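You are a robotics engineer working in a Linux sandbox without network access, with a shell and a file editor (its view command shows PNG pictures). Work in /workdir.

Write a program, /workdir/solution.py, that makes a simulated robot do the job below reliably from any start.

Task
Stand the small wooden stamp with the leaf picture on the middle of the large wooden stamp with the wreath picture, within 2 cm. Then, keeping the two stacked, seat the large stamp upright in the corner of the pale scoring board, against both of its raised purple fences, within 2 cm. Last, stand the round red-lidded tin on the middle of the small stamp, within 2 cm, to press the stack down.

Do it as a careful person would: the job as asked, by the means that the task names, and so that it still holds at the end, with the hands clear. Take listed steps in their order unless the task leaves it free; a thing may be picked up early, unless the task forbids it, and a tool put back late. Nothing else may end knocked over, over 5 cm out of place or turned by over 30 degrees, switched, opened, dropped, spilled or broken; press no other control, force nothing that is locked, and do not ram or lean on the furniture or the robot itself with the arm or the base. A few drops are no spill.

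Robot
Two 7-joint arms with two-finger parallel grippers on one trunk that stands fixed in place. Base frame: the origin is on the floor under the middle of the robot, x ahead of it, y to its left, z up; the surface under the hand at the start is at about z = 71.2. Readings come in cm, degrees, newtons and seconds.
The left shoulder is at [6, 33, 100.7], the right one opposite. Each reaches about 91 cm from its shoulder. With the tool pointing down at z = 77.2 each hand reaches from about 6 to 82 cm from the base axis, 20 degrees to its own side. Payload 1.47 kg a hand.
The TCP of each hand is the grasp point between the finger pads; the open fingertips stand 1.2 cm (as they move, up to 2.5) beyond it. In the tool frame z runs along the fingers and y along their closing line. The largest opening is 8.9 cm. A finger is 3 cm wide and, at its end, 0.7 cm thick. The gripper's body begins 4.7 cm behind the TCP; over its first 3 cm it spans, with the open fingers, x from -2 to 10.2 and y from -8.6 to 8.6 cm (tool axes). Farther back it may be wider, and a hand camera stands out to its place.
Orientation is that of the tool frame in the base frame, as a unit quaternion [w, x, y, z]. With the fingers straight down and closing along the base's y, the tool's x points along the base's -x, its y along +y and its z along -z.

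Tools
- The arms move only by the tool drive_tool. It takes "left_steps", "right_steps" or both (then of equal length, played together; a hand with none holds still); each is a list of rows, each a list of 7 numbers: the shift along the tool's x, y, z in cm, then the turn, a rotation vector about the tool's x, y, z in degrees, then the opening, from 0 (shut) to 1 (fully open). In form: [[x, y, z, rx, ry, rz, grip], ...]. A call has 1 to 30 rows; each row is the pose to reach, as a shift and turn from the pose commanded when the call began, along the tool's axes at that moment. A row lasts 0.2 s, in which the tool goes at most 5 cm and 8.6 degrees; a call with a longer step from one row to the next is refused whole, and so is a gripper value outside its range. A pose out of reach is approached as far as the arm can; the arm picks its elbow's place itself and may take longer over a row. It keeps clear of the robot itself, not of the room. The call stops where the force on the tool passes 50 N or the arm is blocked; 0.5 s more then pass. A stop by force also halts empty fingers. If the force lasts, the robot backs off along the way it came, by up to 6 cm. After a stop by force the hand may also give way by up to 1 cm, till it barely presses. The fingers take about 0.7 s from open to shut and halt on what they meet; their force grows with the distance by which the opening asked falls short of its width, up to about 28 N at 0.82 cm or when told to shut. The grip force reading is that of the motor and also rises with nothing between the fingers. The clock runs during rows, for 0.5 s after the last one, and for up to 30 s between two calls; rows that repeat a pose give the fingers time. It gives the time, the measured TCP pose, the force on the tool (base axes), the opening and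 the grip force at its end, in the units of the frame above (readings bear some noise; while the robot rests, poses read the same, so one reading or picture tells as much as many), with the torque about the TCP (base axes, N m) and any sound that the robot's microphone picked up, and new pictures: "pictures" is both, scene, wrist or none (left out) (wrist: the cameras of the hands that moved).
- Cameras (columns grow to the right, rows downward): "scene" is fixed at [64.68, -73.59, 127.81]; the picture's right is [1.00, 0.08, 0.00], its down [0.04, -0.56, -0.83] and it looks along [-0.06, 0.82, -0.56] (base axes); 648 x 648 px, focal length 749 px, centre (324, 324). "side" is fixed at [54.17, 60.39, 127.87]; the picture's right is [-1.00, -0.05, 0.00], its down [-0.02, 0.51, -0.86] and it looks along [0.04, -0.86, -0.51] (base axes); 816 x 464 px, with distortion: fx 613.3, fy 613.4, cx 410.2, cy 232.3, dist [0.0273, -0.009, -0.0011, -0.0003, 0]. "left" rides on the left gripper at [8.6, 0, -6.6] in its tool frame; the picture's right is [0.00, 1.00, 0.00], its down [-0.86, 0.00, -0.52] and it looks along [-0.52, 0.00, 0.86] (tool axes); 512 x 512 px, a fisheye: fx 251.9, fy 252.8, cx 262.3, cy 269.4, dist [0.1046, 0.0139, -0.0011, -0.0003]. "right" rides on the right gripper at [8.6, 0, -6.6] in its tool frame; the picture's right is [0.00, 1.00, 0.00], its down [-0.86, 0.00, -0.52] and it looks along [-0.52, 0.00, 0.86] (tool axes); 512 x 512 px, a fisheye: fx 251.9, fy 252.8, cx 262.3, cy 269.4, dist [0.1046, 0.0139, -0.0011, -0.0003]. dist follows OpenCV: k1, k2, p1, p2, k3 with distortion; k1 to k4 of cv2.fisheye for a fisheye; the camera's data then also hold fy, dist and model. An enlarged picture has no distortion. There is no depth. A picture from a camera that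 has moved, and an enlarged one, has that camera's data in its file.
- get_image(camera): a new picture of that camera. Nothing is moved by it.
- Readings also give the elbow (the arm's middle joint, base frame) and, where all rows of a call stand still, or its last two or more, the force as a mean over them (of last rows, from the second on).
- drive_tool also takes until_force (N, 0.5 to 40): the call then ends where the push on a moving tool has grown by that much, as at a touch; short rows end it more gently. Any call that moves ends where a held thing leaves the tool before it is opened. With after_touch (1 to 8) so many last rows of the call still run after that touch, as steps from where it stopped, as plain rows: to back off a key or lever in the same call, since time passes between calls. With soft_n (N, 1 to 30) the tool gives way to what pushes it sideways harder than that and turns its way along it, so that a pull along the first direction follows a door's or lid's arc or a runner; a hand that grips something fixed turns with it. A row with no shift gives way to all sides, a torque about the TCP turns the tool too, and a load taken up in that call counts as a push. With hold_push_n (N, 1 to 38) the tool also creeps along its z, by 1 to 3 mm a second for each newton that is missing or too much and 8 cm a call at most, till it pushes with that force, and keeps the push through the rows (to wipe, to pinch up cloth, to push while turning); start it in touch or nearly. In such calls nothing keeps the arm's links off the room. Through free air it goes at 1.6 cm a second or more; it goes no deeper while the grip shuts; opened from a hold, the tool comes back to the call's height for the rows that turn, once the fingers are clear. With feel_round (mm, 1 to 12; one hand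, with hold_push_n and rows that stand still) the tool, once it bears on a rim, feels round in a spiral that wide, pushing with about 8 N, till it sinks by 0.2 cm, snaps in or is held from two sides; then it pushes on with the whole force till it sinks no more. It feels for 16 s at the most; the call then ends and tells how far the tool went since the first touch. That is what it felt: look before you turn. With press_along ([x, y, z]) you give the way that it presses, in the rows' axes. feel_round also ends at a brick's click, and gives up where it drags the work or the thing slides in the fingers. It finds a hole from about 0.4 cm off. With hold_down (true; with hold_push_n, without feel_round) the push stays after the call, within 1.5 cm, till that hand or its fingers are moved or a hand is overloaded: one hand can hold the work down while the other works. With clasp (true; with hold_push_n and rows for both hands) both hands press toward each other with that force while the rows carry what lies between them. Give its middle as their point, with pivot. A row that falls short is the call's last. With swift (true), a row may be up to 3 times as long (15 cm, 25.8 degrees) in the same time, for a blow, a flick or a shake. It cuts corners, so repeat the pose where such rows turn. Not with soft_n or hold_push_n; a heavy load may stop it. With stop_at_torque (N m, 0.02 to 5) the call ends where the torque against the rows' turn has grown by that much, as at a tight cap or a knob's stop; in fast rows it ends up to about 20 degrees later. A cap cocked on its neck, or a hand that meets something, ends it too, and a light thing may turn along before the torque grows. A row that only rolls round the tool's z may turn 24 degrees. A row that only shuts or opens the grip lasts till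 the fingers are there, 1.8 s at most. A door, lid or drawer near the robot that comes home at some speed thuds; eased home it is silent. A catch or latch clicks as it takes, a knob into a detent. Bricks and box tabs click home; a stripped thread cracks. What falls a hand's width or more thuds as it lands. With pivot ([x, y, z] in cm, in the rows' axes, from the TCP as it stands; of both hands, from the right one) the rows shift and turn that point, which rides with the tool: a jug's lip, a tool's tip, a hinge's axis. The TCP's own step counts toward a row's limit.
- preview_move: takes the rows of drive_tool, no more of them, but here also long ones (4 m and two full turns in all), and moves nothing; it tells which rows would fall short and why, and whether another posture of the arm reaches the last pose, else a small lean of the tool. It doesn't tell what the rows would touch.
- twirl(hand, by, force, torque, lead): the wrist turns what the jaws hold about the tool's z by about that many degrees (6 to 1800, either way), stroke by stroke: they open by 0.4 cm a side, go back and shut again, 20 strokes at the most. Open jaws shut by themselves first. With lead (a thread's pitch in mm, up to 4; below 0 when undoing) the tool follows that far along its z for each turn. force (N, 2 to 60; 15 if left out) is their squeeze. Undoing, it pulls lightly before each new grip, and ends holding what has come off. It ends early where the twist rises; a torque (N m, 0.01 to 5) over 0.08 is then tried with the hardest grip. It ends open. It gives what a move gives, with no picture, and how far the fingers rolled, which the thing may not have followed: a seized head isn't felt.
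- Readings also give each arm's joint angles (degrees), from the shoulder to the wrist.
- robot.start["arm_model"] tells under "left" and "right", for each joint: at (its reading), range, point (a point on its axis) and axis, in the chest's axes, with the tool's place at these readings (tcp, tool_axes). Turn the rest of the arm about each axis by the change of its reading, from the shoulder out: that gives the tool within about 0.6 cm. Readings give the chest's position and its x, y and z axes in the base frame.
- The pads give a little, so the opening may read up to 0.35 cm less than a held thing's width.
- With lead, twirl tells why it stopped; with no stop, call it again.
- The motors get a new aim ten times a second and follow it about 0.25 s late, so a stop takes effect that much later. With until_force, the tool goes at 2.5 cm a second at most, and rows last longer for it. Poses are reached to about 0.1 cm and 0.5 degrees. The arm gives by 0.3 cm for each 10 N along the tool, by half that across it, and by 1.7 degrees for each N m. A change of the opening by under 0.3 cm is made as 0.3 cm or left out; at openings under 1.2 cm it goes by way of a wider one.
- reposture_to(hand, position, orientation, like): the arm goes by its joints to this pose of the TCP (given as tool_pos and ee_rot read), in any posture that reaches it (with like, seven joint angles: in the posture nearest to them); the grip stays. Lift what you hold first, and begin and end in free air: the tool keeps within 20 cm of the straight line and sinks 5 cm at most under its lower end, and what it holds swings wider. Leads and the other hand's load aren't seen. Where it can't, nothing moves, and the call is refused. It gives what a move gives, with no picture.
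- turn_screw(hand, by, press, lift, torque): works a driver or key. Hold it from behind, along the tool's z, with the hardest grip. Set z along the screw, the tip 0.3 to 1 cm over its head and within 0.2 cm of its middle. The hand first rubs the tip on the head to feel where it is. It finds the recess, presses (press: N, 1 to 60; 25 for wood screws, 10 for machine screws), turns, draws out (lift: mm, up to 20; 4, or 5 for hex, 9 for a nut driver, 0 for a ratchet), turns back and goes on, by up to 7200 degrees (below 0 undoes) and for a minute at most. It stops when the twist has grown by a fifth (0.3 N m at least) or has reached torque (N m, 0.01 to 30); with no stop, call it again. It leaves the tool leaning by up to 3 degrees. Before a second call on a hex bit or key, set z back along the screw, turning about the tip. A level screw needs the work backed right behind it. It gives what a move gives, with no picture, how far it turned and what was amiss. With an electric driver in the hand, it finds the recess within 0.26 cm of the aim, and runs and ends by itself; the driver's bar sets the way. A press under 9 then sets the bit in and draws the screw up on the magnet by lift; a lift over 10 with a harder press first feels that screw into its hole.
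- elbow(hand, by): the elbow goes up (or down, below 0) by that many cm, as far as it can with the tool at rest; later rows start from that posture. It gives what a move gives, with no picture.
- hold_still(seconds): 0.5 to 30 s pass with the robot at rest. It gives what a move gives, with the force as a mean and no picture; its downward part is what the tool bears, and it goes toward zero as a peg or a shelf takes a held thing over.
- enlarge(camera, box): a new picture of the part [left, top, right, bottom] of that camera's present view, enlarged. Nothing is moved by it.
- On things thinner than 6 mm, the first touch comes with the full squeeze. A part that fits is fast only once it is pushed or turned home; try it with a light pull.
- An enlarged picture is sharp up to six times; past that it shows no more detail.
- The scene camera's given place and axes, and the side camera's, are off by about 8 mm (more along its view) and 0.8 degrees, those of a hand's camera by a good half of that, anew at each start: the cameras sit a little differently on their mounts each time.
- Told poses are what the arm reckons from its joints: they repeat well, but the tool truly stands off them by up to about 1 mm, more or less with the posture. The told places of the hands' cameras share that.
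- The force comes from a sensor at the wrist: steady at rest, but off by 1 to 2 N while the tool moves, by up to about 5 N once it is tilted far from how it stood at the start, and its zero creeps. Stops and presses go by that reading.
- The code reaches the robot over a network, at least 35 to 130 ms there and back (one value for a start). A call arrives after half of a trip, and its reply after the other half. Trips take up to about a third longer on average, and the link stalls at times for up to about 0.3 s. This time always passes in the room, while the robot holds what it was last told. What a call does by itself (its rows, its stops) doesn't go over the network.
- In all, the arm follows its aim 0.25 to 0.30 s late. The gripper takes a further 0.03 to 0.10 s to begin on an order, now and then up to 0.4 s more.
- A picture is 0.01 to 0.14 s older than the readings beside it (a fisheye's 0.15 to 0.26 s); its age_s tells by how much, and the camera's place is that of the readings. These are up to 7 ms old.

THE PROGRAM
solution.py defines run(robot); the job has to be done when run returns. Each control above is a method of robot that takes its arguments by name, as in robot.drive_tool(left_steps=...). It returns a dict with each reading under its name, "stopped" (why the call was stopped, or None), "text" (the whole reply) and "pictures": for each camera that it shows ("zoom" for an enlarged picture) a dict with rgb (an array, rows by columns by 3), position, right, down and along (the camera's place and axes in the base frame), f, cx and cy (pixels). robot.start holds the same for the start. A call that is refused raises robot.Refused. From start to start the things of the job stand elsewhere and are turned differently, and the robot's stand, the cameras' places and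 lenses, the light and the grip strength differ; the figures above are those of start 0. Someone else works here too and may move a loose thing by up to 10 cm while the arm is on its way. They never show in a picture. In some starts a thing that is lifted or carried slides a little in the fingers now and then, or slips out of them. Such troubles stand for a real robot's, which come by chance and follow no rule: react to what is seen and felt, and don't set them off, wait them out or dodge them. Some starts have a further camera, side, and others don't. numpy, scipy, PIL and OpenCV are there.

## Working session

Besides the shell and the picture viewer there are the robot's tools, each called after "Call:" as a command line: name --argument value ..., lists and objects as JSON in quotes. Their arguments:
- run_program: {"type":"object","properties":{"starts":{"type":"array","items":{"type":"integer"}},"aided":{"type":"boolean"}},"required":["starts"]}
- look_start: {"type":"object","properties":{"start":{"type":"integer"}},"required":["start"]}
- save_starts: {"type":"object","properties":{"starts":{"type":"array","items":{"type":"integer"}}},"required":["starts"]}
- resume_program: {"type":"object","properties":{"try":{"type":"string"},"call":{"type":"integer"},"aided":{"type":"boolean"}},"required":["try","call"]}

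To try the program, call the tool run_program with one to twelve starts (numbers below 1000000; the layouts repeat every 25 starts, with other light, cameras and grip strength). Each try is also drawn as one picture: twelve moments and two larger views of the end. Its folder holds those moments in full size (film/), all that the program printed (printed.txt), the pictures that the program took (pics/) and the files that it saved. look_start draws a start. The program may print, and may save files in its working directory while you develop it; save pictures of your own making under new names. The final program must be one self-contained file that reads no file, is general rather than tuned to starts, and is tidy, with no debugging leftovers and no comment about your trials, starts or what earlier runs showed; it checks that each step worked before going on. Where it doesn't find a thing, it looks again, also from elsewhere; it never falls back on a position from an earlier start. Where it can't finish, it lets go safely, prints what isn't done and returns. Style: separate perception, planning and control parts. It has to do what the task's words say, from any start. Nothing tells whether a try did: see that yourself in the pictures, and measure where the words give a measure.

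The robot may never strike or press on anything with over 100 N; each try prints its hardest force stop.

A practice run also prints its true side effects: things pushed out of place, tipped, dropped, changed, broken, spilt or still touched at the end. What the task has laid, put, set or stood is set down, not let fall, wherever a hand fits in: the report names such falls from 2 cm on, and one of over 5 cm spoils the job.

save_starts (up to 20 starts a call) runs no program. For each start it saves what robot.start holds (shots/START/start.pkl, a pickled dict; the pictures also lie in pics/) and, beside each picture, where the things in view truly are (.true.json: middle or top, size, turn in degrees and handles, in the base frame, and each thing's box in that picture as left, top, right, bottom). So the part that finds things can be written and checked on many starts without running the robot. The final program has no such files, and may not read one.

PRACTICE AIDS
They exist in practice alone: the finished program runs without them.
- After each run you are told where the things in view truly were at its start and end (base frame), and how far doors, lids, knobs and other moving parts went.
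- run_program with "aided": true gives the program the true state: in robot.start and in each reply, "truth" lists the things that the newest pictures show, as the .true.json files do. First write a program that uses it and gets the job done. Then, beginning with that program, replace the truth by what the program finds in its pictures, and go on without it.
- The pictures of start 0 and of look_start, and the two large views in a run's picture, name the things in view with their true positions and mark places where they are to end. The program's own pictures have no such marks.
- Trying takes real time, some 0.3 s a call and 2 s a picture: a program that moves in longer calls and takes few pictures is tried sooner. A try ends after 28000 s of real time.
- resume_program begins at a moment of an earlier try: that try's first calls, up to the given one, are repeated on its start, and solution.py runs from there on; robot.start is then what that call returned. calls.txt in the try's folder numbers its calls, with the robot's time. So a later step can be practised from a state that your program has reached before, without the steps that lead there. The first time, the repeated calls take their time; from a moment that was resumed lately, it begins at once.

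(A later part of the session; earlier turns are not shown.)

```bash
cd /workdir/dev; cat p1_perc.py
```

```text
# --------------------------------------------------------------------------------------------------
# Perception
# --------------------------------------------------------------------------------------------------

SYMMETRY = {BOARD: 360.0, WREATH: 360.0 / 7, LEAF: 180.0, TIN: 360.0}
SEARCH_YAWS = {BOARD: range(0, 360, 6), WREATH: range(0, 51, 9), LEAF: range(0, 180, 12), TIN: [0]}
SEARCH_LEVELS = {BOARD: [0.0], WREATH: [0.6], LEAF: [0.6, 3.0], TIN: [0.6, 3.0, 6.0]}
# How firmly a fit holds the height, the yaw and the offset that stands for blur.
FIRMNESS = {BOARD: (100, 0.01, 1), WREATH: (0.3, 0.01, 1), LEAF: (0.3, 0.01, 3), TIN: (0.1, 100, 100)}
WREATH_RADIUS = 1.12
CELL = 0.5
DESK_GRID = lattice(*(np.arange(low, high, CELL) for low, high in WORK_AREA))


class View:
    """A picture of a hand's fisheye camera. `mount` corrects the camera's told place and axes."""

    def __init__(self, picture, mount):
        self.picture = picture
        told = Pose(np.array(picture["position"], float),
                    np.column_stack([picture[axis] for axis in ("right", "down", "along")]))
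        self.camera = told @ Pose(mount[:3], turn_about(mount[3:], 1.0))

    def project(self, points):
        lens = self.picture
        x, y, z = np.moveaxis(self.camera.to_local(points), -1, 0)
        radius = np.hypot(x, y) + 1e-9
        angle = np.minimum(np.arctan2(radius, z), 1.5)
        scale = angle * np.polyval([*lens["dist"][::-1], 1.0], angle ** 2) / radius
        return np.stack([lens["f"] * scale * x + lens["cx"],
                         lens["fy"] * scale * y + lens["cy"]], axis=-1)

    def shows(self, pixels):
        height, width = self.picture["rgb"].shape[:2]
        return ((pixels > 2) & (pixels < [width - 3, height - 3])).all(axis=-1)

    def shows_clear(self, pixels):
        """Whether the pixels lie in the lens's circle and clear of the open fingers and the palm."""
        x, y = np.moveaxis(pixels / self.picture["rgb"].shape[1::-1] - 0.5, -1, 0)
        return self.shows(pixels) & (np.hypot(x, y) < 0.58) & (y < np.where(np.abs(x) < 0.13, 0.35, 0.1))

    def colours(self, blur):
        return np.moveaxis(cv2.GaussianBlur(self.picture["rgb"].astype(np.float32), (0, 0), blur), -1, 0)

    def yellowness(self):
        red, _, blue = self.colours(0.6)
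        return (red - blue) / (red + blue + 10)

    def slant(self, point):
        """How far from straight down the camera looks at the point."""
        return lean(self.camera.pos - point)

    def silhouette(self, kind, pose):
        mask = np.zeros(self.picture["rgb"].shape[:2], np.float32)
        hull = cv2.convexHull(self.project(pose.to_base(body(kind))).astype(np.float32))
        return cv2.fillConvexPoly(mask, np.round(16 * hull).astype(np.int32), 1.0, shift=4)


def sample(image, pixels):
    pixels = pixels.astype(np.float32)
    return cv2.remap(image, pixels[..., 0], pixels[..., 1], cv2.INTER_LINEAR,
                     borderMode=cv2.BORDER_REPLICATE)


def logarithmic(image):
    """Evens out light and shade; the sign stays."""
    return np.sign(image) * np.log(np.abs(image) + 5)


def marking_image(kind, view):
    """A picture in which this thing's marking is brighter than what is around it."""
    if kind == BOARD:
        _, green, blue = view.colours(0.8)
        return (blue - green) / (blue + green + 12)
    green = view.picture["rgb"][..., 1].astype(np.float32)
    return green if kind == TIN else -green


@lru_cache
def marking(kind):
    """The anticlockwise outlines of what marks a thing's top: fences, dots, leaf or label."""
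    if kind == BOARD:
        return [np.vstack([np.linspace(a, b, int(gap_xy(a, b) / 0.3), endpoint=False)
                           for a, b in zip(fences(), np.roll(fences(), -1, axis=0))])]
    if kind == WREATH:
        return [middle + circle(0.425, np.arange(0, 360, 20))
                for middle in circle(WREATH_RADIUS, np.arange(7) * SYMMETRY[WREATH])]
    if kind == LEAF:
        across, along = circle(1.0, np.arange(0, 360, 5)).T
        return [np.column_stack([0.645 * across * np.abs(across) ** 0.63 + 0.39 * along, 1.3 * along])]
    return [circle(2.52, np.arange(0, 360, 5))]


def marking_height(kind):
    return HALF[kind][2] + (FENCE_HEIGHT if kind == BOARD else 0.0)


@lru_cache
def edge_model(kind):
    """Points on the clean stretches of the marking's edge, and the outward normals there."""
    points, normals = [], []
    for outline in marking(kind):
        ahead, behind = (np.roll(outline, step, axis=0) - outline for step in (-1, 1))
        bend = np.abs(wrap(np.array([bearing(a) - bearing(-b) for a, b in zip(ahead, behind)])))
        unclean = ndimage.maximum_filter1d(bend > 30, 3, mode="wrap")
        tangent = (ahead - behind) / np.linalg.norm(ahead - behind, axis=1, keepdims=True)
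        normal = tangent[:, ::-1] * [1, -1]
        if kind == WREATH:
            unclean |= np.abs(normal @ outline.mean(axis=0)) < 0.55 * WREATH_RADIUS
        points.append(outline[~unclean])
        normals.append(normal[~unclean])
    return at_height(np.vstack(points), marking_height(kind)), at_height(np.vstack(normals), 0.0)


@lru_cache(maxsize=None)
def template(kind, yaw, cell):
    """The marking as seen from above, less its mean, and the disc around it that is compared."""
    radius = np.hypot(*HALF[BOARD][:2]) + 1 if kind == BOARD else 0.96 * HALF[kind][0]
    size, fine = 2 * int(radius / cell + 1) + 1, 4

    def paint(outlines):
        canvas = np.zeros((size * fine, size * fine), np.float32)
        for outline in outlines:
            spots = (outline @ turn_about(UP, yaw)[:2, :2].T)[:, ::-1] * fine / cell
            cv2.fillPoly(canvas, [np.round(16 * (spots + (size * fine - 1) / 2)).astype(np.int32)],
                         1.0, shift=4)
        return cv2.resize(canvas, (size, size), interpolation=cv2.INTER_AREA)

    mark, disc = paint(marking(kind)), paint([circle(radius, np.arange(0, 360, 10))])
    mark = (mark - mark.sum() / disc.sum()) * disc
    return mark / np.sqrt((mark ** 2).sum() * disc.sum()), disc / disc.sum()


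def candidates(kind, view, image, z, area):
    """The few poses, with the middle at height z, whose template fits the picture best."""
    cell = 0.5 if kind == BOARD else 0.17
    spots = lattice(*(np.arange(low - HALF[kind][1], high + HALF[kind][1], cell) for low, high in area))
    plan = sample(image, view.project(at_height(spots, z + marking_height(kind))))
    plan, noise = (np.clip(plan, 0.1, 0.35), 0.02) if kind == BOARD else (logarithmic(plan), 0.15)
    mean, square = (cv2.filter2D(p, -1, template(kind, 0, cell)[1]) for p in (plan, plan * plan))
    scores = np.array([cv2.filter2D(plan, -1, template(kind, yaw, cell)[0]) for yaw in SEARCH_YAWS[kind]])
    best = scores.max(axis=0) / np.sqrt(np.maximum(square - mean * mean, 0) + noise ** 2)
    for _ in range(3):
        i, j = np.unravel_index(best.argmax(), best.shape)
        if best[i, j] < 0.5:
            break
        yield Pose.level([*spots[i, j], z], SEARCH_YAWS[kind][scores[:, i, j].argmax()])
        best[np.linalg.norm(spots - spots[i, j], axis=-1) < HALF[kind][0]] = 0


@dataclass(frozen=True, eq=False)
class Sighting:
    """A thing found in a picture: its pose, and the edge pixels that the pose was fitted to."""

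    kind: str
    view: View
    pose: Pose
    points: np.ndarray
    pixels: np.ndarray
    normals: np.ndarray
    contrast: float

    def errors(self, pose, view):
        return ((view.project(pose.to_base(self.points)) - self.pixels) * self.normals).sum(axis=1)

    @property
    def distance(self):
        return float(np.linalg.norm(self.pose.pos - self.view.camera.pos))

    @property
    def quality(self):
        """The share of the marking's edge that shows where the pose puts it."""
        errors = self.errors(self.pose, self.view)
        slack = 0.45 + (0.08 if self.kind == BOARD else 0.03) * self.view.picture["f"] / self.distance
        return float((np.abs(errors - np.median(errors)) < slack).sum() / len(edge_model(self.kind)[0]))

    def standing_on(self, z):
        """The pose slid along the line of sight till the thing's foot is at height z."""
        sight = self.pose.pos + marking_height(self.kind) * UP - self.view.camera.pos
        return self.pose.shifted(sight * (z + HALF[self.kind][2] - self.pose.pos[2]) / sight[2])


def trace_edges(kind, view, image, pose, reach):
    """Looks for the marking's edge within `reach` cm of where the pose puts it."""
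    points, normals = edge_model(kind)
    if kind == BOARD:
        flank_shows = ((pose.to_local(view.camera.pos) - points) * normals).sum(axis=1) > 0
        points = points - FENCE_HEIGHT * flank_shows[:, None] * UP
    pixels, beside, outside = (view.project(pose.to_base(points + 0.05 * offset))
                               for offset in (0, np.cross(UP, normals), normals))
    tangent = beside - pixels
    tangent /= np.linalg.norm(tangent, axis=1, keepdims=True) + 1e-9
    across = tangent[:, ::-1] * [1, -1]
    scale = ((outside - pixels) * across).sum(axis=1) / 0.05
    across *= np.sign(scale)[:, None]
    limit = np.clip(reach * np.median(np.abs(scale)), 2.0, 20.0)
    steps = np.arange(-limit - 2, limit + 2.01, 0.5)
    line = pixels[:, None] + steps[:, None] * across[:, None]
    profile = np.mean([sample(image, line + k * tangent[:, None]) for k in (-0.7, 0, 0.7)], axis=0)
    fall = -ndimage.gaussian_filter1d(profile, 1.5, axis=1, order=1, mode="nearest")
    rows, peak = np.arange(len(points)), 4 + fall[:, 4:-4].argmax(axis=1)
    before, at, after = (fall[rows, peak + k] for k in (-1, 0, 1))
    offset = steps[peak] + 0.25 * (before - after) / np.minimum(before - 2 * at + after, -1e-9)
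    inner, outer = profile[rows, peak - 4], profile[rows, peak + 4]
    contrast = (inner - outer) / (1.0 if kind == BOARD else np.abs(inner + outer) + 10)
    good = (at >= np.maximum(before, after)) & (contrast > 0.1) & view.shows(pixels)
    if good.sum() < 12:
        return None
    return Sighting(kind, view, pose, points[good], (pixels + offset[:, None] * across)[good],
                    across[good], float(np.median(contrast[good])))


def nudged(pose, change):
    return Pose(pose.pos + change[:3], turn_about(UP, change[3]) @ pose.rot)


def fit_edges(kind, view, image, pose):
    """Refines place and yaw. A common offset of all edge pixels takes up the picture's blur."""
    z = pose.pos[2]
    for reach in np.array([0.3, 0.2, 0.1]) * (3 if kind == BOARD else 1):
        seen = trace_edges(kind, view, image, pose, reach)
        if seen is None:
            return None

        def errors(x, seen=seen):
            drift = [seen.pose.pos[2] + x[2] - z, x[3], x[4]]
            return np.r_[seen.errors(nudged(seen.pose, x), view) + x[4], np.multiply(FIRMNESS[kind], drift)]

        pose = nudged(pose, least_squares(errors, np.zeros(5), loss="soft_l1", f_scale=0.3, max_nfev=25).x)
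    return replace(seen, pose=pose)


def rim(half, z):
    """Points along the four sides of a square."""
    side = np.column_stack([np.full(12, half), np.linspace(-0.87, 0.87, 12) * half, np.full(12, z)])
    return np.vstack([side @ turn_about(UP, angle) for angle in range(0, 360, 90)])


def rim_steps(view, poses):
    """For poses of the wreath stamp: how clearly paler or yellower wood ends at its top's rim."""
    inner, outer = (view.project(np.array([pose.to_base(rim(half, HALF[WREATH][2])) for pose in poses]))
                    for half in (2.16, 2.44))
    steps = [sample(image, inner) - sample(image, outer)
             for image in (np.log(view.colours(0.6)[1] + 5), 2 * view.yellowness())]
    return np.clip(np.max(steps, axis=0) / 0.25, -1, 1), inner


def square_up(pose, views):
    """Of the seven turns that fit the wreath's dots, takes the one that fits the block's sides."""
    poses = [pose @ Pose.level([0, 0, 0], k * SYMMETRY[WREATH]) for k in range(7)]
    return poses[np.argmax(sum(rim_steps(view, poses)[0].mean(axis=1) for view in views
                               if lean(pose.to_local(view.camera.pos)) < 65))]


def convincing(seen, guess):
    if seen.kind == BOARD:
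        unmoved = guess is not None and gap_xy(seen.pose.pos, guess.pos) < 1
        return seen.quality > (0.5 if unmoved else 0.72) and seen.view.slant(seen.pose.pos) < 62
    if seen.distance > 42 or seen.view.slant(seen.pose.pos + HALF[seen.kind][2] * UP) > 54:
        return False
    if seen.kind == LEAF:
        face = at_height(circle(1.55, np.arange(0, 360, 10)), marking_height(LEAF))
        wood = sample(seen.view.yellowness(), seen.view.project(seen.pose.to_base(face))[None]) > 0.05
        return seen.quality > 0.88 and seen.contrast > 0.34 and wood.mean() > 0.9
    return seen.quality > 0.7 and seen.contrast > 0.34


def find(kind, view, heights, area=WORK_AREA, guess=None):
    """The best sighting of a thing whose middle is near one of these heights, or None."""
    image = marking_image(kind, view)
    trials = [pose for z in heights for pose in candidates(kind, view, image, z, area)]
    fits = [fit_edges(kind, view, image, pose) for pose in trials + ([guess] if guess else [])]
    fits = [seen for seen in fits if seen and convincing(seen, guess)
            and min(heights) - 2.5 < seen.pose.pos[2] < max(heights) + 2.5]
    if not fits:
        return None
    best = max(fits, key=lambda seen: seen.quality + seen.contrast)
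    pose = square_up(best.pose, [view]) if kind == WREATH else best.pose
    return replace(best, pose=pose, points=pose.to_local(best.pose.to_base(best.points)))


def find_covered_wreath(view, leaf):
    """Finds the wreath stamp by what shows of its rim around the leaf stamp, seen from above."""
    covered = view.silhouette(LEAF, leaf)
    pose = leaf.shifted(-STAMP_HEIGHT * UP)
    for shifts, turns in ((np.arange(-11, 12) * 0.2, np.arange(-45, 45, 7.5)),
                          (np.arange(-3, 4) * 0.06, np.arange(-6, 7, 2.0))):
        poses = [nudged(pose, np.array([x, y, 0, turn])) for x, y, turn in product(shifts, shifts, turns)]
        steps, pixels = rim_steps(view, poses)
        hidden = sample(covered, pixels)
        scores = (steps * (1 - hidden) + 0.45 * hidden).mean(axis=1)
        pose = poses[scores.argmax()]
    return pose, scores.max()


@dataclass(frozen=True, eq=False)
class Face:
    """A face of a thing, and pairs of points on it of which the first is the brighter in the image."""

    view: View
    image: np.ndarray
    normal: np.ndarray
    probes: np.ndarray
    least_facing: float

    def agreement(self, places, turns):
        """For many poses: near one where the face shows as it should, else near zero."""
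        sight = self.view.camera.pos - places
        facing = (turns @ self.normal * sight).sum(axis=1) / np.linalg.norm(sight, axis=1)
        weight = np.clip(2 * (facing - self.least_facing), 0, 1)
        shown = weight > 0
        if shown.any():
            pixels = self.view.project(places[shown, None] + self.probes @ turns[shown].transpose(0, 2, 1))
            values = sample(self.image, pixels)
            inside, outside = np.split(values, 2, axis=1)
            match = (inside - outside).mean(axis=1) / 2 / np.sqrt(values.var(axis=1) + 0.15 ** 2)
            weight[shown] *= self.view.shows_clear(pixels).all(axis=1) * np.maximum(match, 0) ** 6
        return weight


def blobs(view, image, size):
    """Points on the lines of sight to the few bright blobs of this size that stand out most."""
    cell = 0.15
    spots = at_height(lattice(*(np.arange(low, high, cell) for low, high in WORK_AREA)), DESK_Z + 2.4)
    pixels = view.project(spots)
    peaks = cv2.morphologyEx(sample(image, pixels), cv2.MORPH_TOPHAT, np.ones((int(size / cell),) * 2))
    peaks = cv2.GaussianBlur(peaks, (0, 0), 0.4 * size / cell)
    found = ((peaks == ndimage.maximum_filter(peaks, 11)) & view.shows_clear(pixels)
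             & (np.linalg.norm(spots - view.camera.pos, axis=-1) < 40))
    return spots[found][np.argsort(-peaks[found])[:6]]


def faces_in(kind, view, tin):
    """The marked top and, of a stamp, the red rubber's sole and flanks; each with blobs that may be it."""
    half, _, height = HALF[kind]
    red, green, blue = view.colours(0.8) + 5
    redness = np.log(red / np.maximum(green, blue) / np.maximum(green / blue, 1))
    redness = 3 * np.maximum(redness - np.median(redness) - RT, 0)
    marked = cv2.GaussianBlur(logarithmic(marking_image(kind, view)), (0, 0), 0.8)
    points, normals = (part[1::3] for part in edge_model(kind))
    top = Face(view, marked, UP, np.vstack([points - 0.2 * normals, points + 0.2 * normals]), 0.15)
    if kind == TIN:
        return [(top, [*blobs(view, redness, 6.5), *blobs(view, marked, 6.5)])]
    if tin:
        redness *= 1 - cv2.dilate(view.silhouette(TIN, tin), np.ones((9, 9)))
    sole = Face(view, redness, -UP, np.vstack([rim(half + step, -height)[1::3] for step in (-0.4, 0.1)]), 0.15)
    strips = np.stack([rim(half - 0.1, 0.15 - height), rim(half, 0.7 - height)]).reshape(2, 4, -1, 3)
    flanks = [Face(view, redness, turn_about(UP, 90 * k)[0], np.vstack(strips[:, k]), 0.65) for k in range(4)]
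    reds = blobs(view, redness, 1.8 * half)
    return [(top, blobs(view, marked, 1.2 * half)), (sole, reds), *zip(flanks, ([], [], [], reds))]


RT = 0.15
def find_toppled(kind, views, floor_under, tin):
    """The pose of a thing that may lean, lie on its side or be upside down; or None."""
    faces = [pair for view in views for pair in faces_in(kind, view, tin)]

    def resting(states):
        """States are x, y, the height of the foot, and the yaw, pitch and roll."""
        turns = Rotation.from_euler("ZXZ", states[:, 3:], degrees=True).as_matrix()
        return at_height(states[:, :2], states[:, 2] + (turns[:, 2] @ body(kind).T).max(axis=1)), turns

    def best(states):
        poses = resting(states)
        scores = sum(face.agreement(*poses) for face, _ in faces)
        return scores.max(), states[scores.argmax()]

    trials = []
    for face, spots in faces:
        rolls = range(0, int(SYMMETRY[kind]), 45 if kind == LEAF else 13) if face.normal[2] > 0 and kind != TIN else [0]
        for spot in spots:
            feet, sight = sorted({DESK_Z, floor_under(spot), floor_under(spot) + STAMP_HEIGHT}), spot - face.view.camera.pos
            states = lattice([spot[0]], [spot[1]], feet, range(0, 360, 15), [0, 18, 36, 90, 180], rolls).reshape(-1, 6)
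            places, turns = resting(states)
            offset = places + turns @ np.split(face.probes, 2)[0].mean(axis=0) - spot
            states[:, :2] += (offset[:, 2:] / sight[2] * sight - offset)[:, :2]
            trials.append(best(states[np.argsort(-face.agreement(*resting(states)))[:60]]))
    scatter = np.random.default_rng(0)
    for count, shift, tip in ((20, 1.5, 0), (12, 0.7, 0), (8, 0.6, 1), (6, 0.6, 1), (4, 0.4, 1), (3, 0.3, 1), (3, 0.2, 1)):
        steps = shift * scatter.normal(size=(400, 6)) * [0.3, 0.3, 0.3 * tip, 8, 10 * tip, 10 * tip] * (np.arange(400) > 0)[:, None]
        trials = [best(state + steps) for _, state in sorted(trials, key=lambda trial: -trial[0])[:count]]
    score, state = max(trials, key=lambda trial: trial[0], default=(0.0, None))
    global DBG; DBG = score, state
    if score < 0.55:
        return None
    pose = Pose(*(part[0] for part in resting(state[None])))
    if kind == WREATH:
        pose = square_up(pose, views)
    return min((pose, pose @ Pose.level([0, 0, 0], 90)), key=lambda pose: abs(pose.rot[2, 0]))


def calibrate(sightings, feet):
    """The correction of the camera's mount under which its pictures agree on where things stand."""
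    places, agreeing = {}, []
    for kind in dict.fromkeys(seen.kind for seen in sightings):
        poses = {seen: seen.standing_on(feet[kind]) for seen in sightings if seen.kind == kind}
        groups = [[seen for seen in poses if gap_xy(poses[seen].pos, pose.pos) < 2.5]
                  for pose in poses.values()]
        group = max(groups, key=len)
        places[kind] = poses[group[0]]
        agreeing += group

    def errors(x):
        changes = dict(zip(places, np.insert(x[6:].reshape(-1, 3), 2, 0.0, axis=1)))
        parts = [0.7 * x[:6], x[6:] / 100]
        for seen in agreeing:
            place = places[seen.kind]
            yaw = seen.pose.yaw + wrap(place.yaw - seen.pose.yaw, SYMMETRY[seen.kind])
            miss = seen.errors(nudged(Pose.level(place.pos, yaw), changes[seen.kind]),
                               View(seen.view.picture, x[:6]))
            parts.append((miss - np.median(miss)) * 4 / np.sqrt(len(miss)))
        return np.concatenate(parts)

    return least_squares(errors, np.zeros(6 + 3 * len(places)), loss="soft_l1", f_scale=0.3, max_nfev=40).x[:6]


def map_clutter(views, things):
    """How high other things stand: the space through which no picture shows the bare desk."""
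    levels = DESK_Z + np.arange(0.5, 9.0)
    on_desk, on_other = np.zeros((2, len(levels), *DESK_GRID.shape[:2]))
    for view in views:
        red, green, blue = view.colours(1.5) + 4
        tint = np.log(np.stack([red / green, blue / green, green ** 0.2], axis=-1))
        hidden = cv2.dilate(sum((view.silhouette(*thing) for thing in things.items()), 0 * green),
                            np.ones((11, 11)))
        pixels = [view.project(at_height(DESK_GRID, z)) for z in levels]
        clear = np.array([(sample(hidden, p) == 0) & view.shows_clear(p) for p in pixels])
        desk = np.median(sample(tint, pixels[0])[clear[0]], axis=0)
        unlike = cv2.morphologyEx(np.linalg.norm(tint - desk, axis=-1), cv2.MORPH_CLOSE, np.ones((7, 7)))
        other = np.array([sample(unlike, p) > 0.2 for p in pixels])
        on_desk += clear & ~other
        on_other += clear & other
    solid = (on_other > 0) & (on_desk == 0)
    patches, count = ndimage.label(ndimage.binary_opening(solid[0], np.ones((3, 3))))
    heights = np.zeros(patches.shape)
    for patch in (patches == k + 1 for k in range(count)):
        heights[patch] = np.cumprod(solid[:, patch].mean(axis=1) > 0.7).sum()
    return heights


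class World:
    """Where the things of the job were last seen, and which of them have to be looked for."""

    def __init__(self):
        self.poses = {}
        self.unsure = set(HALF)
        self.toppled = set()
        self.settled = {}       # where each thing was last known to stand level
        self.clutter = np.zeros(DESK_GRID.shape[:2])

    def foot(self, kind):
        return self.poses[kind].to_base(body(kind))[:, 2].min() if kind in self.poses else DESK_Z

    def floor_under(self, point):
        board = self.poses.get(BOARD)
        on_board = board and (np.abs(board.to_local(point)) < HALF[BOARD])[:2].all()
        return DESK_Z + (2 * HALF[BOARD][2] if on_board else 0.0)

    def is_raised(self, kind):
        """Whether the thing was seen standing on another."""
        return kind not in self.unsure and self.foot(kind) > self.floor_under(self.poses[kind].pos) + 1.7

    def resting_pose(self, seen, known):
        """Takes the height from the desk, the board and the stamps wherever one of them fits."""
        if seen.kind == BOARD:
            return seen.pose
        foot, doubt = seen.pose.pos[2] - HALF[seen.kind][2], 0.4 + (seen.distance / 30) ** 2
        if (known and seen.distance > 28 and abs(foot - self.foot(seen.kind)) < doubt
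                and gap_xy(seen.standing_on(self.foot(seen.kind)).pos, known.pos) < 0.6):
            return known
        for level in self.floor_under(seen.pose.pos) + STAMP_HEIGHT * np.arange(len(SEARCH_LEVELS[seen.kind])):
            if foot < level + doubt:
                return seen.standing_on(level)
        return seen.pose

    def update(self, view, carried=()):
        """Takes in a picture and returns the things it shows. Carried ones are sought in the hand."""
        seen = set()
        for kind, half in HALF.items():
            known = None if kind in self.toppled else self.poses.get(kind)
            if kind in carried:
                heights, area = known.pos[2] - np.arange(0, 2.5, 0.6), known.pos[:2, None] + [-1.5, 1.5]
            else:
                heights, area = DESK_Z + half[2] + np.array(SEARCH_LEVELS[kind]), WORK_AREA
            sighting = find(kind, view, heights, area, known)
            if sighting:
                self.poses[kind] = sighting.pose if kind in carried else self.resting_pose(sighting, known)
                self.settled.setdefault(kind, self.poses[kind])
                seen.add(kind)
        self.unsure -= seen
        if LEAF in seen and WREATH not in seen and not carried and self.is_raised(LEAF):
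            leaf = self.poses[LEAF]
            if view.slant(leaf.pos) < 12 and view.camera.pos[2] > leaf.pos[2] + 18:
                wreath, score = find_covered_wreath(view, leaf)
                if score > 0.55:
                    self.poses[WREATH] = wreath
                    seen.add(WREATH)
        self.unsure -= seen
        self.toppled -= seen
        return seen

    def update_toppled(self, kind, views):
        """Looks for the thing in any posture in several pictures, and tells whether it is toppled."""
        pose = find_toppled(kind, views, self.floor_under, self.poses.get(TIN))
        if kind not in self.unsure and not (pose and lean(pose.rot[:, 2]) > 6):
            self.settled[kind] = self.poses[kind]
            return False
        if pose:
            self.poses[kind] = pose
            self.toppled.add(kind)
        return bool(pose)
```

```bash
cd /workdir/dev; cat p2_plan.py
```

```text
# --------------------------------------------------------------------------------------------------
# Planning
# --------------------------------------------------------------------------------------------------

STEPS = {
    LEAF: "stand the leaf stamp on the wreath stamp",
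    WREATH: "seat the stack in the corner of the scoring board",
    TIN: "stand the tin on the leaf stamp",
}
SUPPORT = {LEAF: WREATH, WREATH: BOARD, TIN: LEAF}
TOLERANCE = {LEAF: 1.2, WREATH: 0.9, TIN: 1.2}
TOP_DOWN = (TIN, LEAF, WREATH, BOARD)

SIDES = {"right": -1.0, "left": 1.0}
CAMERA = np.array([8.6, 0.0, -6.6])
FULL_OPENING = 8.87
TILTS = range(-25, 61, 5)
FINGER_ROOM = 0.9       # beside a thing, for each open finger
FINGER_GAP = 0.75       # between the fingertips and what the thing stands on; it clears the fences
FENCE_ROOM = 0.7        # the stack lands this far off both fences
OTHER_ARM = 15.0        # the cost of changing arms
UNFIT = 1000.0          # the cost of a pose out of reach


def goal_of(world, kind):
    below = SUPPORT[kind]
    offset = FENCE_CORNER - HALF[WREATH][:2] if kind == WREATH else np.zeros(2)
    return world.poses[below] @ Pose.level([*offset, HALF[below][2] + HALF[kind][2]], 0.0)


def landing_place(kind, goal):
    return goal.shifted(goal.rot @ [-FENCE_ROOM, -FENCE_ROOM, 0.0]) if kind == WREATH else goal


def in_place(world, kind):
    if not {kind, SUPPORT[kind]} <= set(world.poses) - world.toppled:
        return False
    pos, goal = world.poses[kind].pos, goal_of(world, kind).pos
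    return gap_xy(pos, goal) < TOLERANCE[kind] and abs(pos[2] - goal[2]) < 0.9


def steps_left(world):
    return [kind for kind in STEPS if kind in world.unsure or not in_place(world, kind)]


def uncovered(world):
    """The things of the job, without those that may be hidden under another."""
    hidden = {LEAF, WREATH} if world.is_raised(TIN) else {WREATH} if world.is_raised(LEAF) else set()
    return [kind for kind in TOP_DOWN if kind not in hidden]


def missing(world):
    return [kind for kind in uncovered(world) if kind in world.unsure]


def may_lean(world, kind):
    """Whether the thing has got, not by the hand, close to something on which it could lean."""
    pos = world.poses[kind].pos
    return (gap(pos, world.settled.get(kind, world.poses[kind]).pos) > STILL
            and not Relief(world, kind).is_bare(pos[:2], world.floor_under(pos), 4.5))


def hindrance(world):
    """The thing that has to be put aside, and upright, before the next step; or None."""
    for kind in TOP_DOWN:
        if kind in world.toppled - world.unsure:
            return kind
    if world.is_raised(TIN):
        return TIN
    if world.is_raised(LEAF) and WREATH in world.unsure:
        return LEAF
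    if world.unsure:
        raise Impasse(f"the {' and the '.join(sorted(world.unsure))} can't be found")
    step = steps_left(world)[0]
    return TIN if step == WREATH and gap_xy(world.poses[TIN].pos, goal_of(world, step).pos) < 8.5 else None


def load_of(world, kind):
    """What is lifted with this thing, from the bottom up."""
    return [WREATH, LEAF] if kind == WREATH and WREATH not in world.toppled else [kind]


class Relief:
    """How high things stand on the desk, without the one that is handled and what it carries."""

    def __init__(self, world, handled=None):
        heights = DESK_Z + world.clutter
        parts = [pose.to_base(body(kind)) for kind, pose in world.poses.items()
                 if kind not in load_of(world, handled)]
        parts = [(cv2.convexHull(part[:, :2].astype(np.float32))[:, 0], part[:, 2].max()) for part in parts]
        if BOARD in world.poses:
            tops = world.poses[BOARD].to_base(at_height(fences(), marking_height(BOARD)))
            parts.append((tops[:, :2], tops[0, 2]))
        for outline, top in parts:
            corners = np.round(16 * (outline - DESK_GRID[0, 0])[:, ::-1] / CELL).astype(np.int32)
            heights = np.maximum(heights, top * cv2.fillPoly(np.zeros(heights.shape), [corners], 1.0, shift=4))
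        self.heights = {berth: ndimage.maximum_filter(heights, size=2 * berth + 1) for berth in (0, 2)}

    def headroom(self, points, wide=True):
        """How far the points keep above what is under them or, with `wide`, within a cm of that."""
        cells = np.round((points[:, :2] - DESK_GRID[0, 0]) / CELL).astype(int)
        i, j = np.clip(cells, 0, np.array(DESK_GRID.shape[:2]) - 1).T
        return float((points[:, 2] - self.heights[2 if wide else 0][i, j]).min())

    def is_bare(self, spot, z, radius):
        """Whether nothing stands higher than z around the spot."""
        disc = np.vstack([circle(ring, np.arange(0, 360, 20)) for ring in np.linspace(0, radius, 5)])
        return self.headroom(at_height(spot + disc, z)) > -0.1


@lru_cache
def tool_axes(heading, tilt):
    """The hand leaning by `tilt` from straight down, with its camera toward `heading`."""
    return turn_about(UP, heading) @ turn_about([0, 1, 0], -tilt) @ np.diag([1.0, -1.0, -1.0])


def shoulder(side):
    return np.array([6.0, 33.0 * SIDES[side], 100.7])


def reach_to_spare(side, tool):
    """How much farther the arm could stretch; its last wrist joint is offset by 7.6 cm."""
    axis = tool.rot[:, 2]
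    wrist = tool.pos - 24.7 * axis - shoulder(side)
    return 64.55 - np.hypot(wrist @ axis, np.linalg.norm(np.cross(wrist, axis)) - 7.6)


def fingertip(opening):
    """How far the fingertips stand beyond the TCP; they swing forward as they shut."""
    return np.sqrt(5.5 ** 2 - (3.55 - (FULL_OPENING - opening) / 2) ** 2) - 3.0


@lru_cache
def hand_shape(opening):
    """Points that fill the fingers, their links, the palm, its box and the camera, in the tool frame."""
    tip, inner = fingertip(opening), opening / 2
    halves = [((-1.5, 1.5), (inner, inner + 1.0), (tip - 3.6, tip)),
              ((-2.0, 2.0), (inner, inner + 4.2), (-7.7, tip - 3.6)),
              ((-2.0, 2.0), (0.0, 6.0), (-7.7, -4.7)),
              ((-4.2, 0.0), (0.0, 4.5), (-18.0, -7.7)),
              ((-5.8, -4.2), (0.0, 2.0), (-12.3, -8.3)),
              ((2.0, 10.2), (0.0, 4.0), (-7.7, -4.7))]
    half = np.vstack([lattice(*(np.linspace(a, b, int(b - a) + 2) for a, b in box)).reshape(-1, 3)
                      for box in halves])
    return np.vstack([half, half * [1, -1, 1]])


def width_across(kind, turn):
    """The size, along the fingers' closing line, of a thing that is turned so in the tool frame."""
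    return 2 * HALF[kind][np.abs(turn[1]).argmax()]


@dataclass(frozen=True, eq=False)
class Grip:
    """A way to hold a thing: its pose in the tool frame, and the hand's tilt to take and to leave it."""

    kind: str
    side: str
    hold: Pose
    tilt: float
    last_tilt: float

    @staticmethod
    def centred(kind, side, turn, tilt, last_tilt):
        """The fingers reach down as far as they may, and the part of the pads that bears is centred."""
        tip = fingertip(width_across(kind, turn))
        pad = lattice(np.linspace(-1.5, 1.5, 13), [0.0], tip - np.linspace(0, 3.6, 15)).reshape(-1, 3)
        edges, (ahead, _, up), last_up = body(kind) @ turn.T, tool_axes(0, tilt), tool_axes(0, last_tilt)[2]
        middle = ((pad @ up).min() - FINGER_GAP - (edges @ up).min()) * up
        middle += (pad[pad @ up < ((middle + edges) @ up).max()] @ ahead).mean() * ahead
        middle -= max(0.0, FINGER_GAP + ((middle + edges) @ last_up).min() - (pad @ last_up).min()) * last_up
        return Grip(kind, side, Pose(middle, turn), tilt, last_tilt)

    @property
    def width(self):
        return width_across(self.kind, self.hold.rot)

    @property
    def margin(self):
        """How high the load is carried: it still clears things if it slides down to the fingertips."""
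        return 2 * HALF[self.kind][2] - FINGER_GAP + 0.6

    def tool_pose(self, thing, heading):
        """The tool that holds the thing at this pose; for a stamp, the heading is squared to it."""
        if self.kind != TIN:
            heading += wrap(thing.yaw - heading, 90)
        axes = tool_axes(heading, self.tilt)
        return Pose(thing.pos - axes @ self.hold.pos, axes)

    def shape(self):
        """Points of the hand and of its load, in the tool frame."""
        load = np.vstack([body(self.kind), body(self.kind) * [0.5, 0.5, 1.0]])
        return np.vstack([hand_shape(self.width), self.hold.to_base(load)])

    def strain(self, tool, relief):
        """The cost of a turned wrist, of a stretched arm and of little room around the hand."""
        swing = wrap(tool.yaw - bearing(tool.pos - shoulder(self.side)))
        spare = reach_to_spare(self.side, tool)
        points = tool.to_base(hand_shape(self.width + 2 * FINGER_ROOM))
        return ((swing / 45) ** 2 + 2 * max(0.0, 2 - spare) + UNFIT * (spare < 0.2)
                + 30 * max(0.0, -relief.headroom(points, wide=False)) + max(0.0, 0.2 - relief.headroom(points)))

    def easiest(self, thing, relief, tried=()):
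        """The cost and the tool pose of the easiest way to hold a level thing."""
        outward = bearing(thing.pos - shoulder(self.side))
        tools = [self.tool_pose(thing, outward + swing) for swing in range(-90, 91, 15)]
        return cheapest((self.strain(tool, relief) + repeat_cost(tool, tried), tool) for tool in tools)


def cheapest(options):
    return min(options, key=lambda option: option[0])


def repeat_cost(tool, tried):
    """A grip that has been tried at the same place before is less likely to work."""
    return 3.0 * sum(np.linalg.norm(tool.pos - other.pos) < 1.5 and abs(wrap(tool.yaw - other.yaw)) < 30
                     for other in tried)


def plan_step(world, kind, side_in_use, tried):
    """The grip for a step of the job, and the tool poses at the thing and at its goal."""
    relief, options = Relief(world, kind), []
    for side, tilt in product(SIDES, range(15, TILTS.stop, TILTS.step)):
        grip = Grip.centred(kind, side, tool_axes(0, tilt).T, tilt, tilt)
        take_cost, take = grip.easiest(world.poses[kind], relief, tried)
        leave_cost, leave = grip.easiest(goal_of(world, kind), relief)
        cost = take_cost + leave_cost + ((tilt - 30) / 20) ** 2 + OTHER_ARM * (side != side_in_use)
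        options.append((cost, grip, take, leave))
    cost, *plan = cheapest(options)
    if cost >= UNFIT:
        raise Impasse(f"no arm reaches both the {kind} and its place")
    return plan


def awry(axes):
    """The cost of leaving a thing with these axes: it should rest on a face, best on its bottom."""
    return lean(axes[:, 2]) / 5 + (np.degrees(np.arccos(min(1.0, np.abs(axes[2]).max()))) / 6) ** 2


def plan_aside(world, kind, side_in_use, tried):
    """The grip that puts a thing aside and turns it toward upright, and the tool poses at both ends."""
    thing, relief, options = world.poses[kind], Relief(world, kind), []
    is_round = kind == TIN and lean(thing.rot[:, 2]) < 30
    for side, swing, tilt in product(SIDES, range(0, 360, 30 if is_round else 90), TILTS):
        turn = tool_axes(thing.yaw + swing, tilt).T @ thing.rot
        cost, last_tilt = min((awry(tool_axes(0, last) @ turn) + abs(last - 30) / 100, last) for last in TILTS)
        grip = Grip.centred(kind, side, turn, tilt, last_tilt)
        take = grip.tool_pose(thing, thing.yaw + swing)
        cost += grip.strain(take, relief) + repeat_cost(take, tried) + OTHER_ARM * (side != side_in_use)
        options.append((cost + abs(tilt - 30) / 100, grip, take))
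    cost, grip, take = cheapest(options)
    if cost >= UNFIT:
        raise Impasse(f"no arm reaches the {kind}")
    return grip, take, plan_free_spot(world, grip)


def plan_free_spot(world, grip):
    """The tool pose that leaves the held thing on the nearest bare spot within easy reach."""
    thing, relief = world.poses[grip.kind], Relief(world, grip.kind)
    grip, base = replace(grip, tilt=grip.last_tilt), shoulder(grip.side)[:2]
    height = -(body(grip.kind) @ grip.hold.rot.T @ tool_axes(0, grip.tilt)[2]).min()
    spots = [spot for spot in DESK_GRID[24::4, 30:-30:4].reshape(-1, 2) if gap_xy(spot, base) < 60]
    for spot in sorted(spots, key=lambda spot: gap_xy(spot, thing.pos)):
        if relief.is_bare(spot, DESK_Z, 6.0):
            cost, tool = grip.easiest(Pose.level([*spot, DESK_Z + height], bearing(spot - base)), relief)
            if cost < 2:
                return tool
    raise Impasse("there is no free spot on the desk")


def plan_route(start, end, shape, relief, margin):
    """Poses from start to end, raised where the shape would not clear things by the margin."""
    count = int(max(np.linalg.norm(end.pos - start.pos), np.linalg.norm(start.turn_to(end)) / 5)) + 2
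    line = [start.toward(end, share) for share in np.linspace(0, 1, count)]
    least = ndimage.maximum_filter1d([pose.pos[2] + margin - relief.headroom(pose.to_base(shape))
                                      for pose in line], 3, mode="nearest")
    heights = np.maximum(least, [pose.pos[2] for pose in line])
    heights = np.minimum(np.maximum.accumulate(heights), np.maximum.accumulate(heights[::-1])[::-1])
    return [pose.shifted((z - pose.pos[2]) * UP) for pose, z in zip(line, heights)]


def viewpoint(side, spot, swing=0.0, ahead=0.0):
    """The hand with its camera above the spot and so far ahead, or as near to that as it reaches."""
    outward = bearing(spot - shoulder(side))
    camera = spot + turn_about(UP, outward + swing) @ [ahead, 0.0, 20.0]
    for back, more_tilt in product(range(0, 60, 3), (0, 10, 20, 30)):
        axes = tool_axes(outward + swing, min(30 - ahead, 35) + more_tilt)
        tool = Pose(camera - back * turn_about(UP, outward)[:, 0] - axes @ CAMERA, axes)
        if reach_to_spare(side, tool) > 1:
            break
    return tool


def views_around(side, spot):
    places = ((-55, -16), (-55, 14), (0, 14), (0, -16), (55, -16), (55, 14), (0, 0))
    return [viewpoint(side, spot, swing, ahead) for swing, ahead in places]


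def survey_poses(side):
    """Views over the desk from several heights and sides."""
    views = [(56, 14, 92, -90, 0), (54, 28, 92, 0, 30), (70, 18, 90, 10, 35), (60, 6, 84, 0, 50),
             (54, -8, 90, -30, 35)]
    return [Pose(np.array([x, SIDES[side] * y, z]), tool_axes(SIDES[side] * heading, tilt))
            for x, y, z, heading, tilt in views]
```

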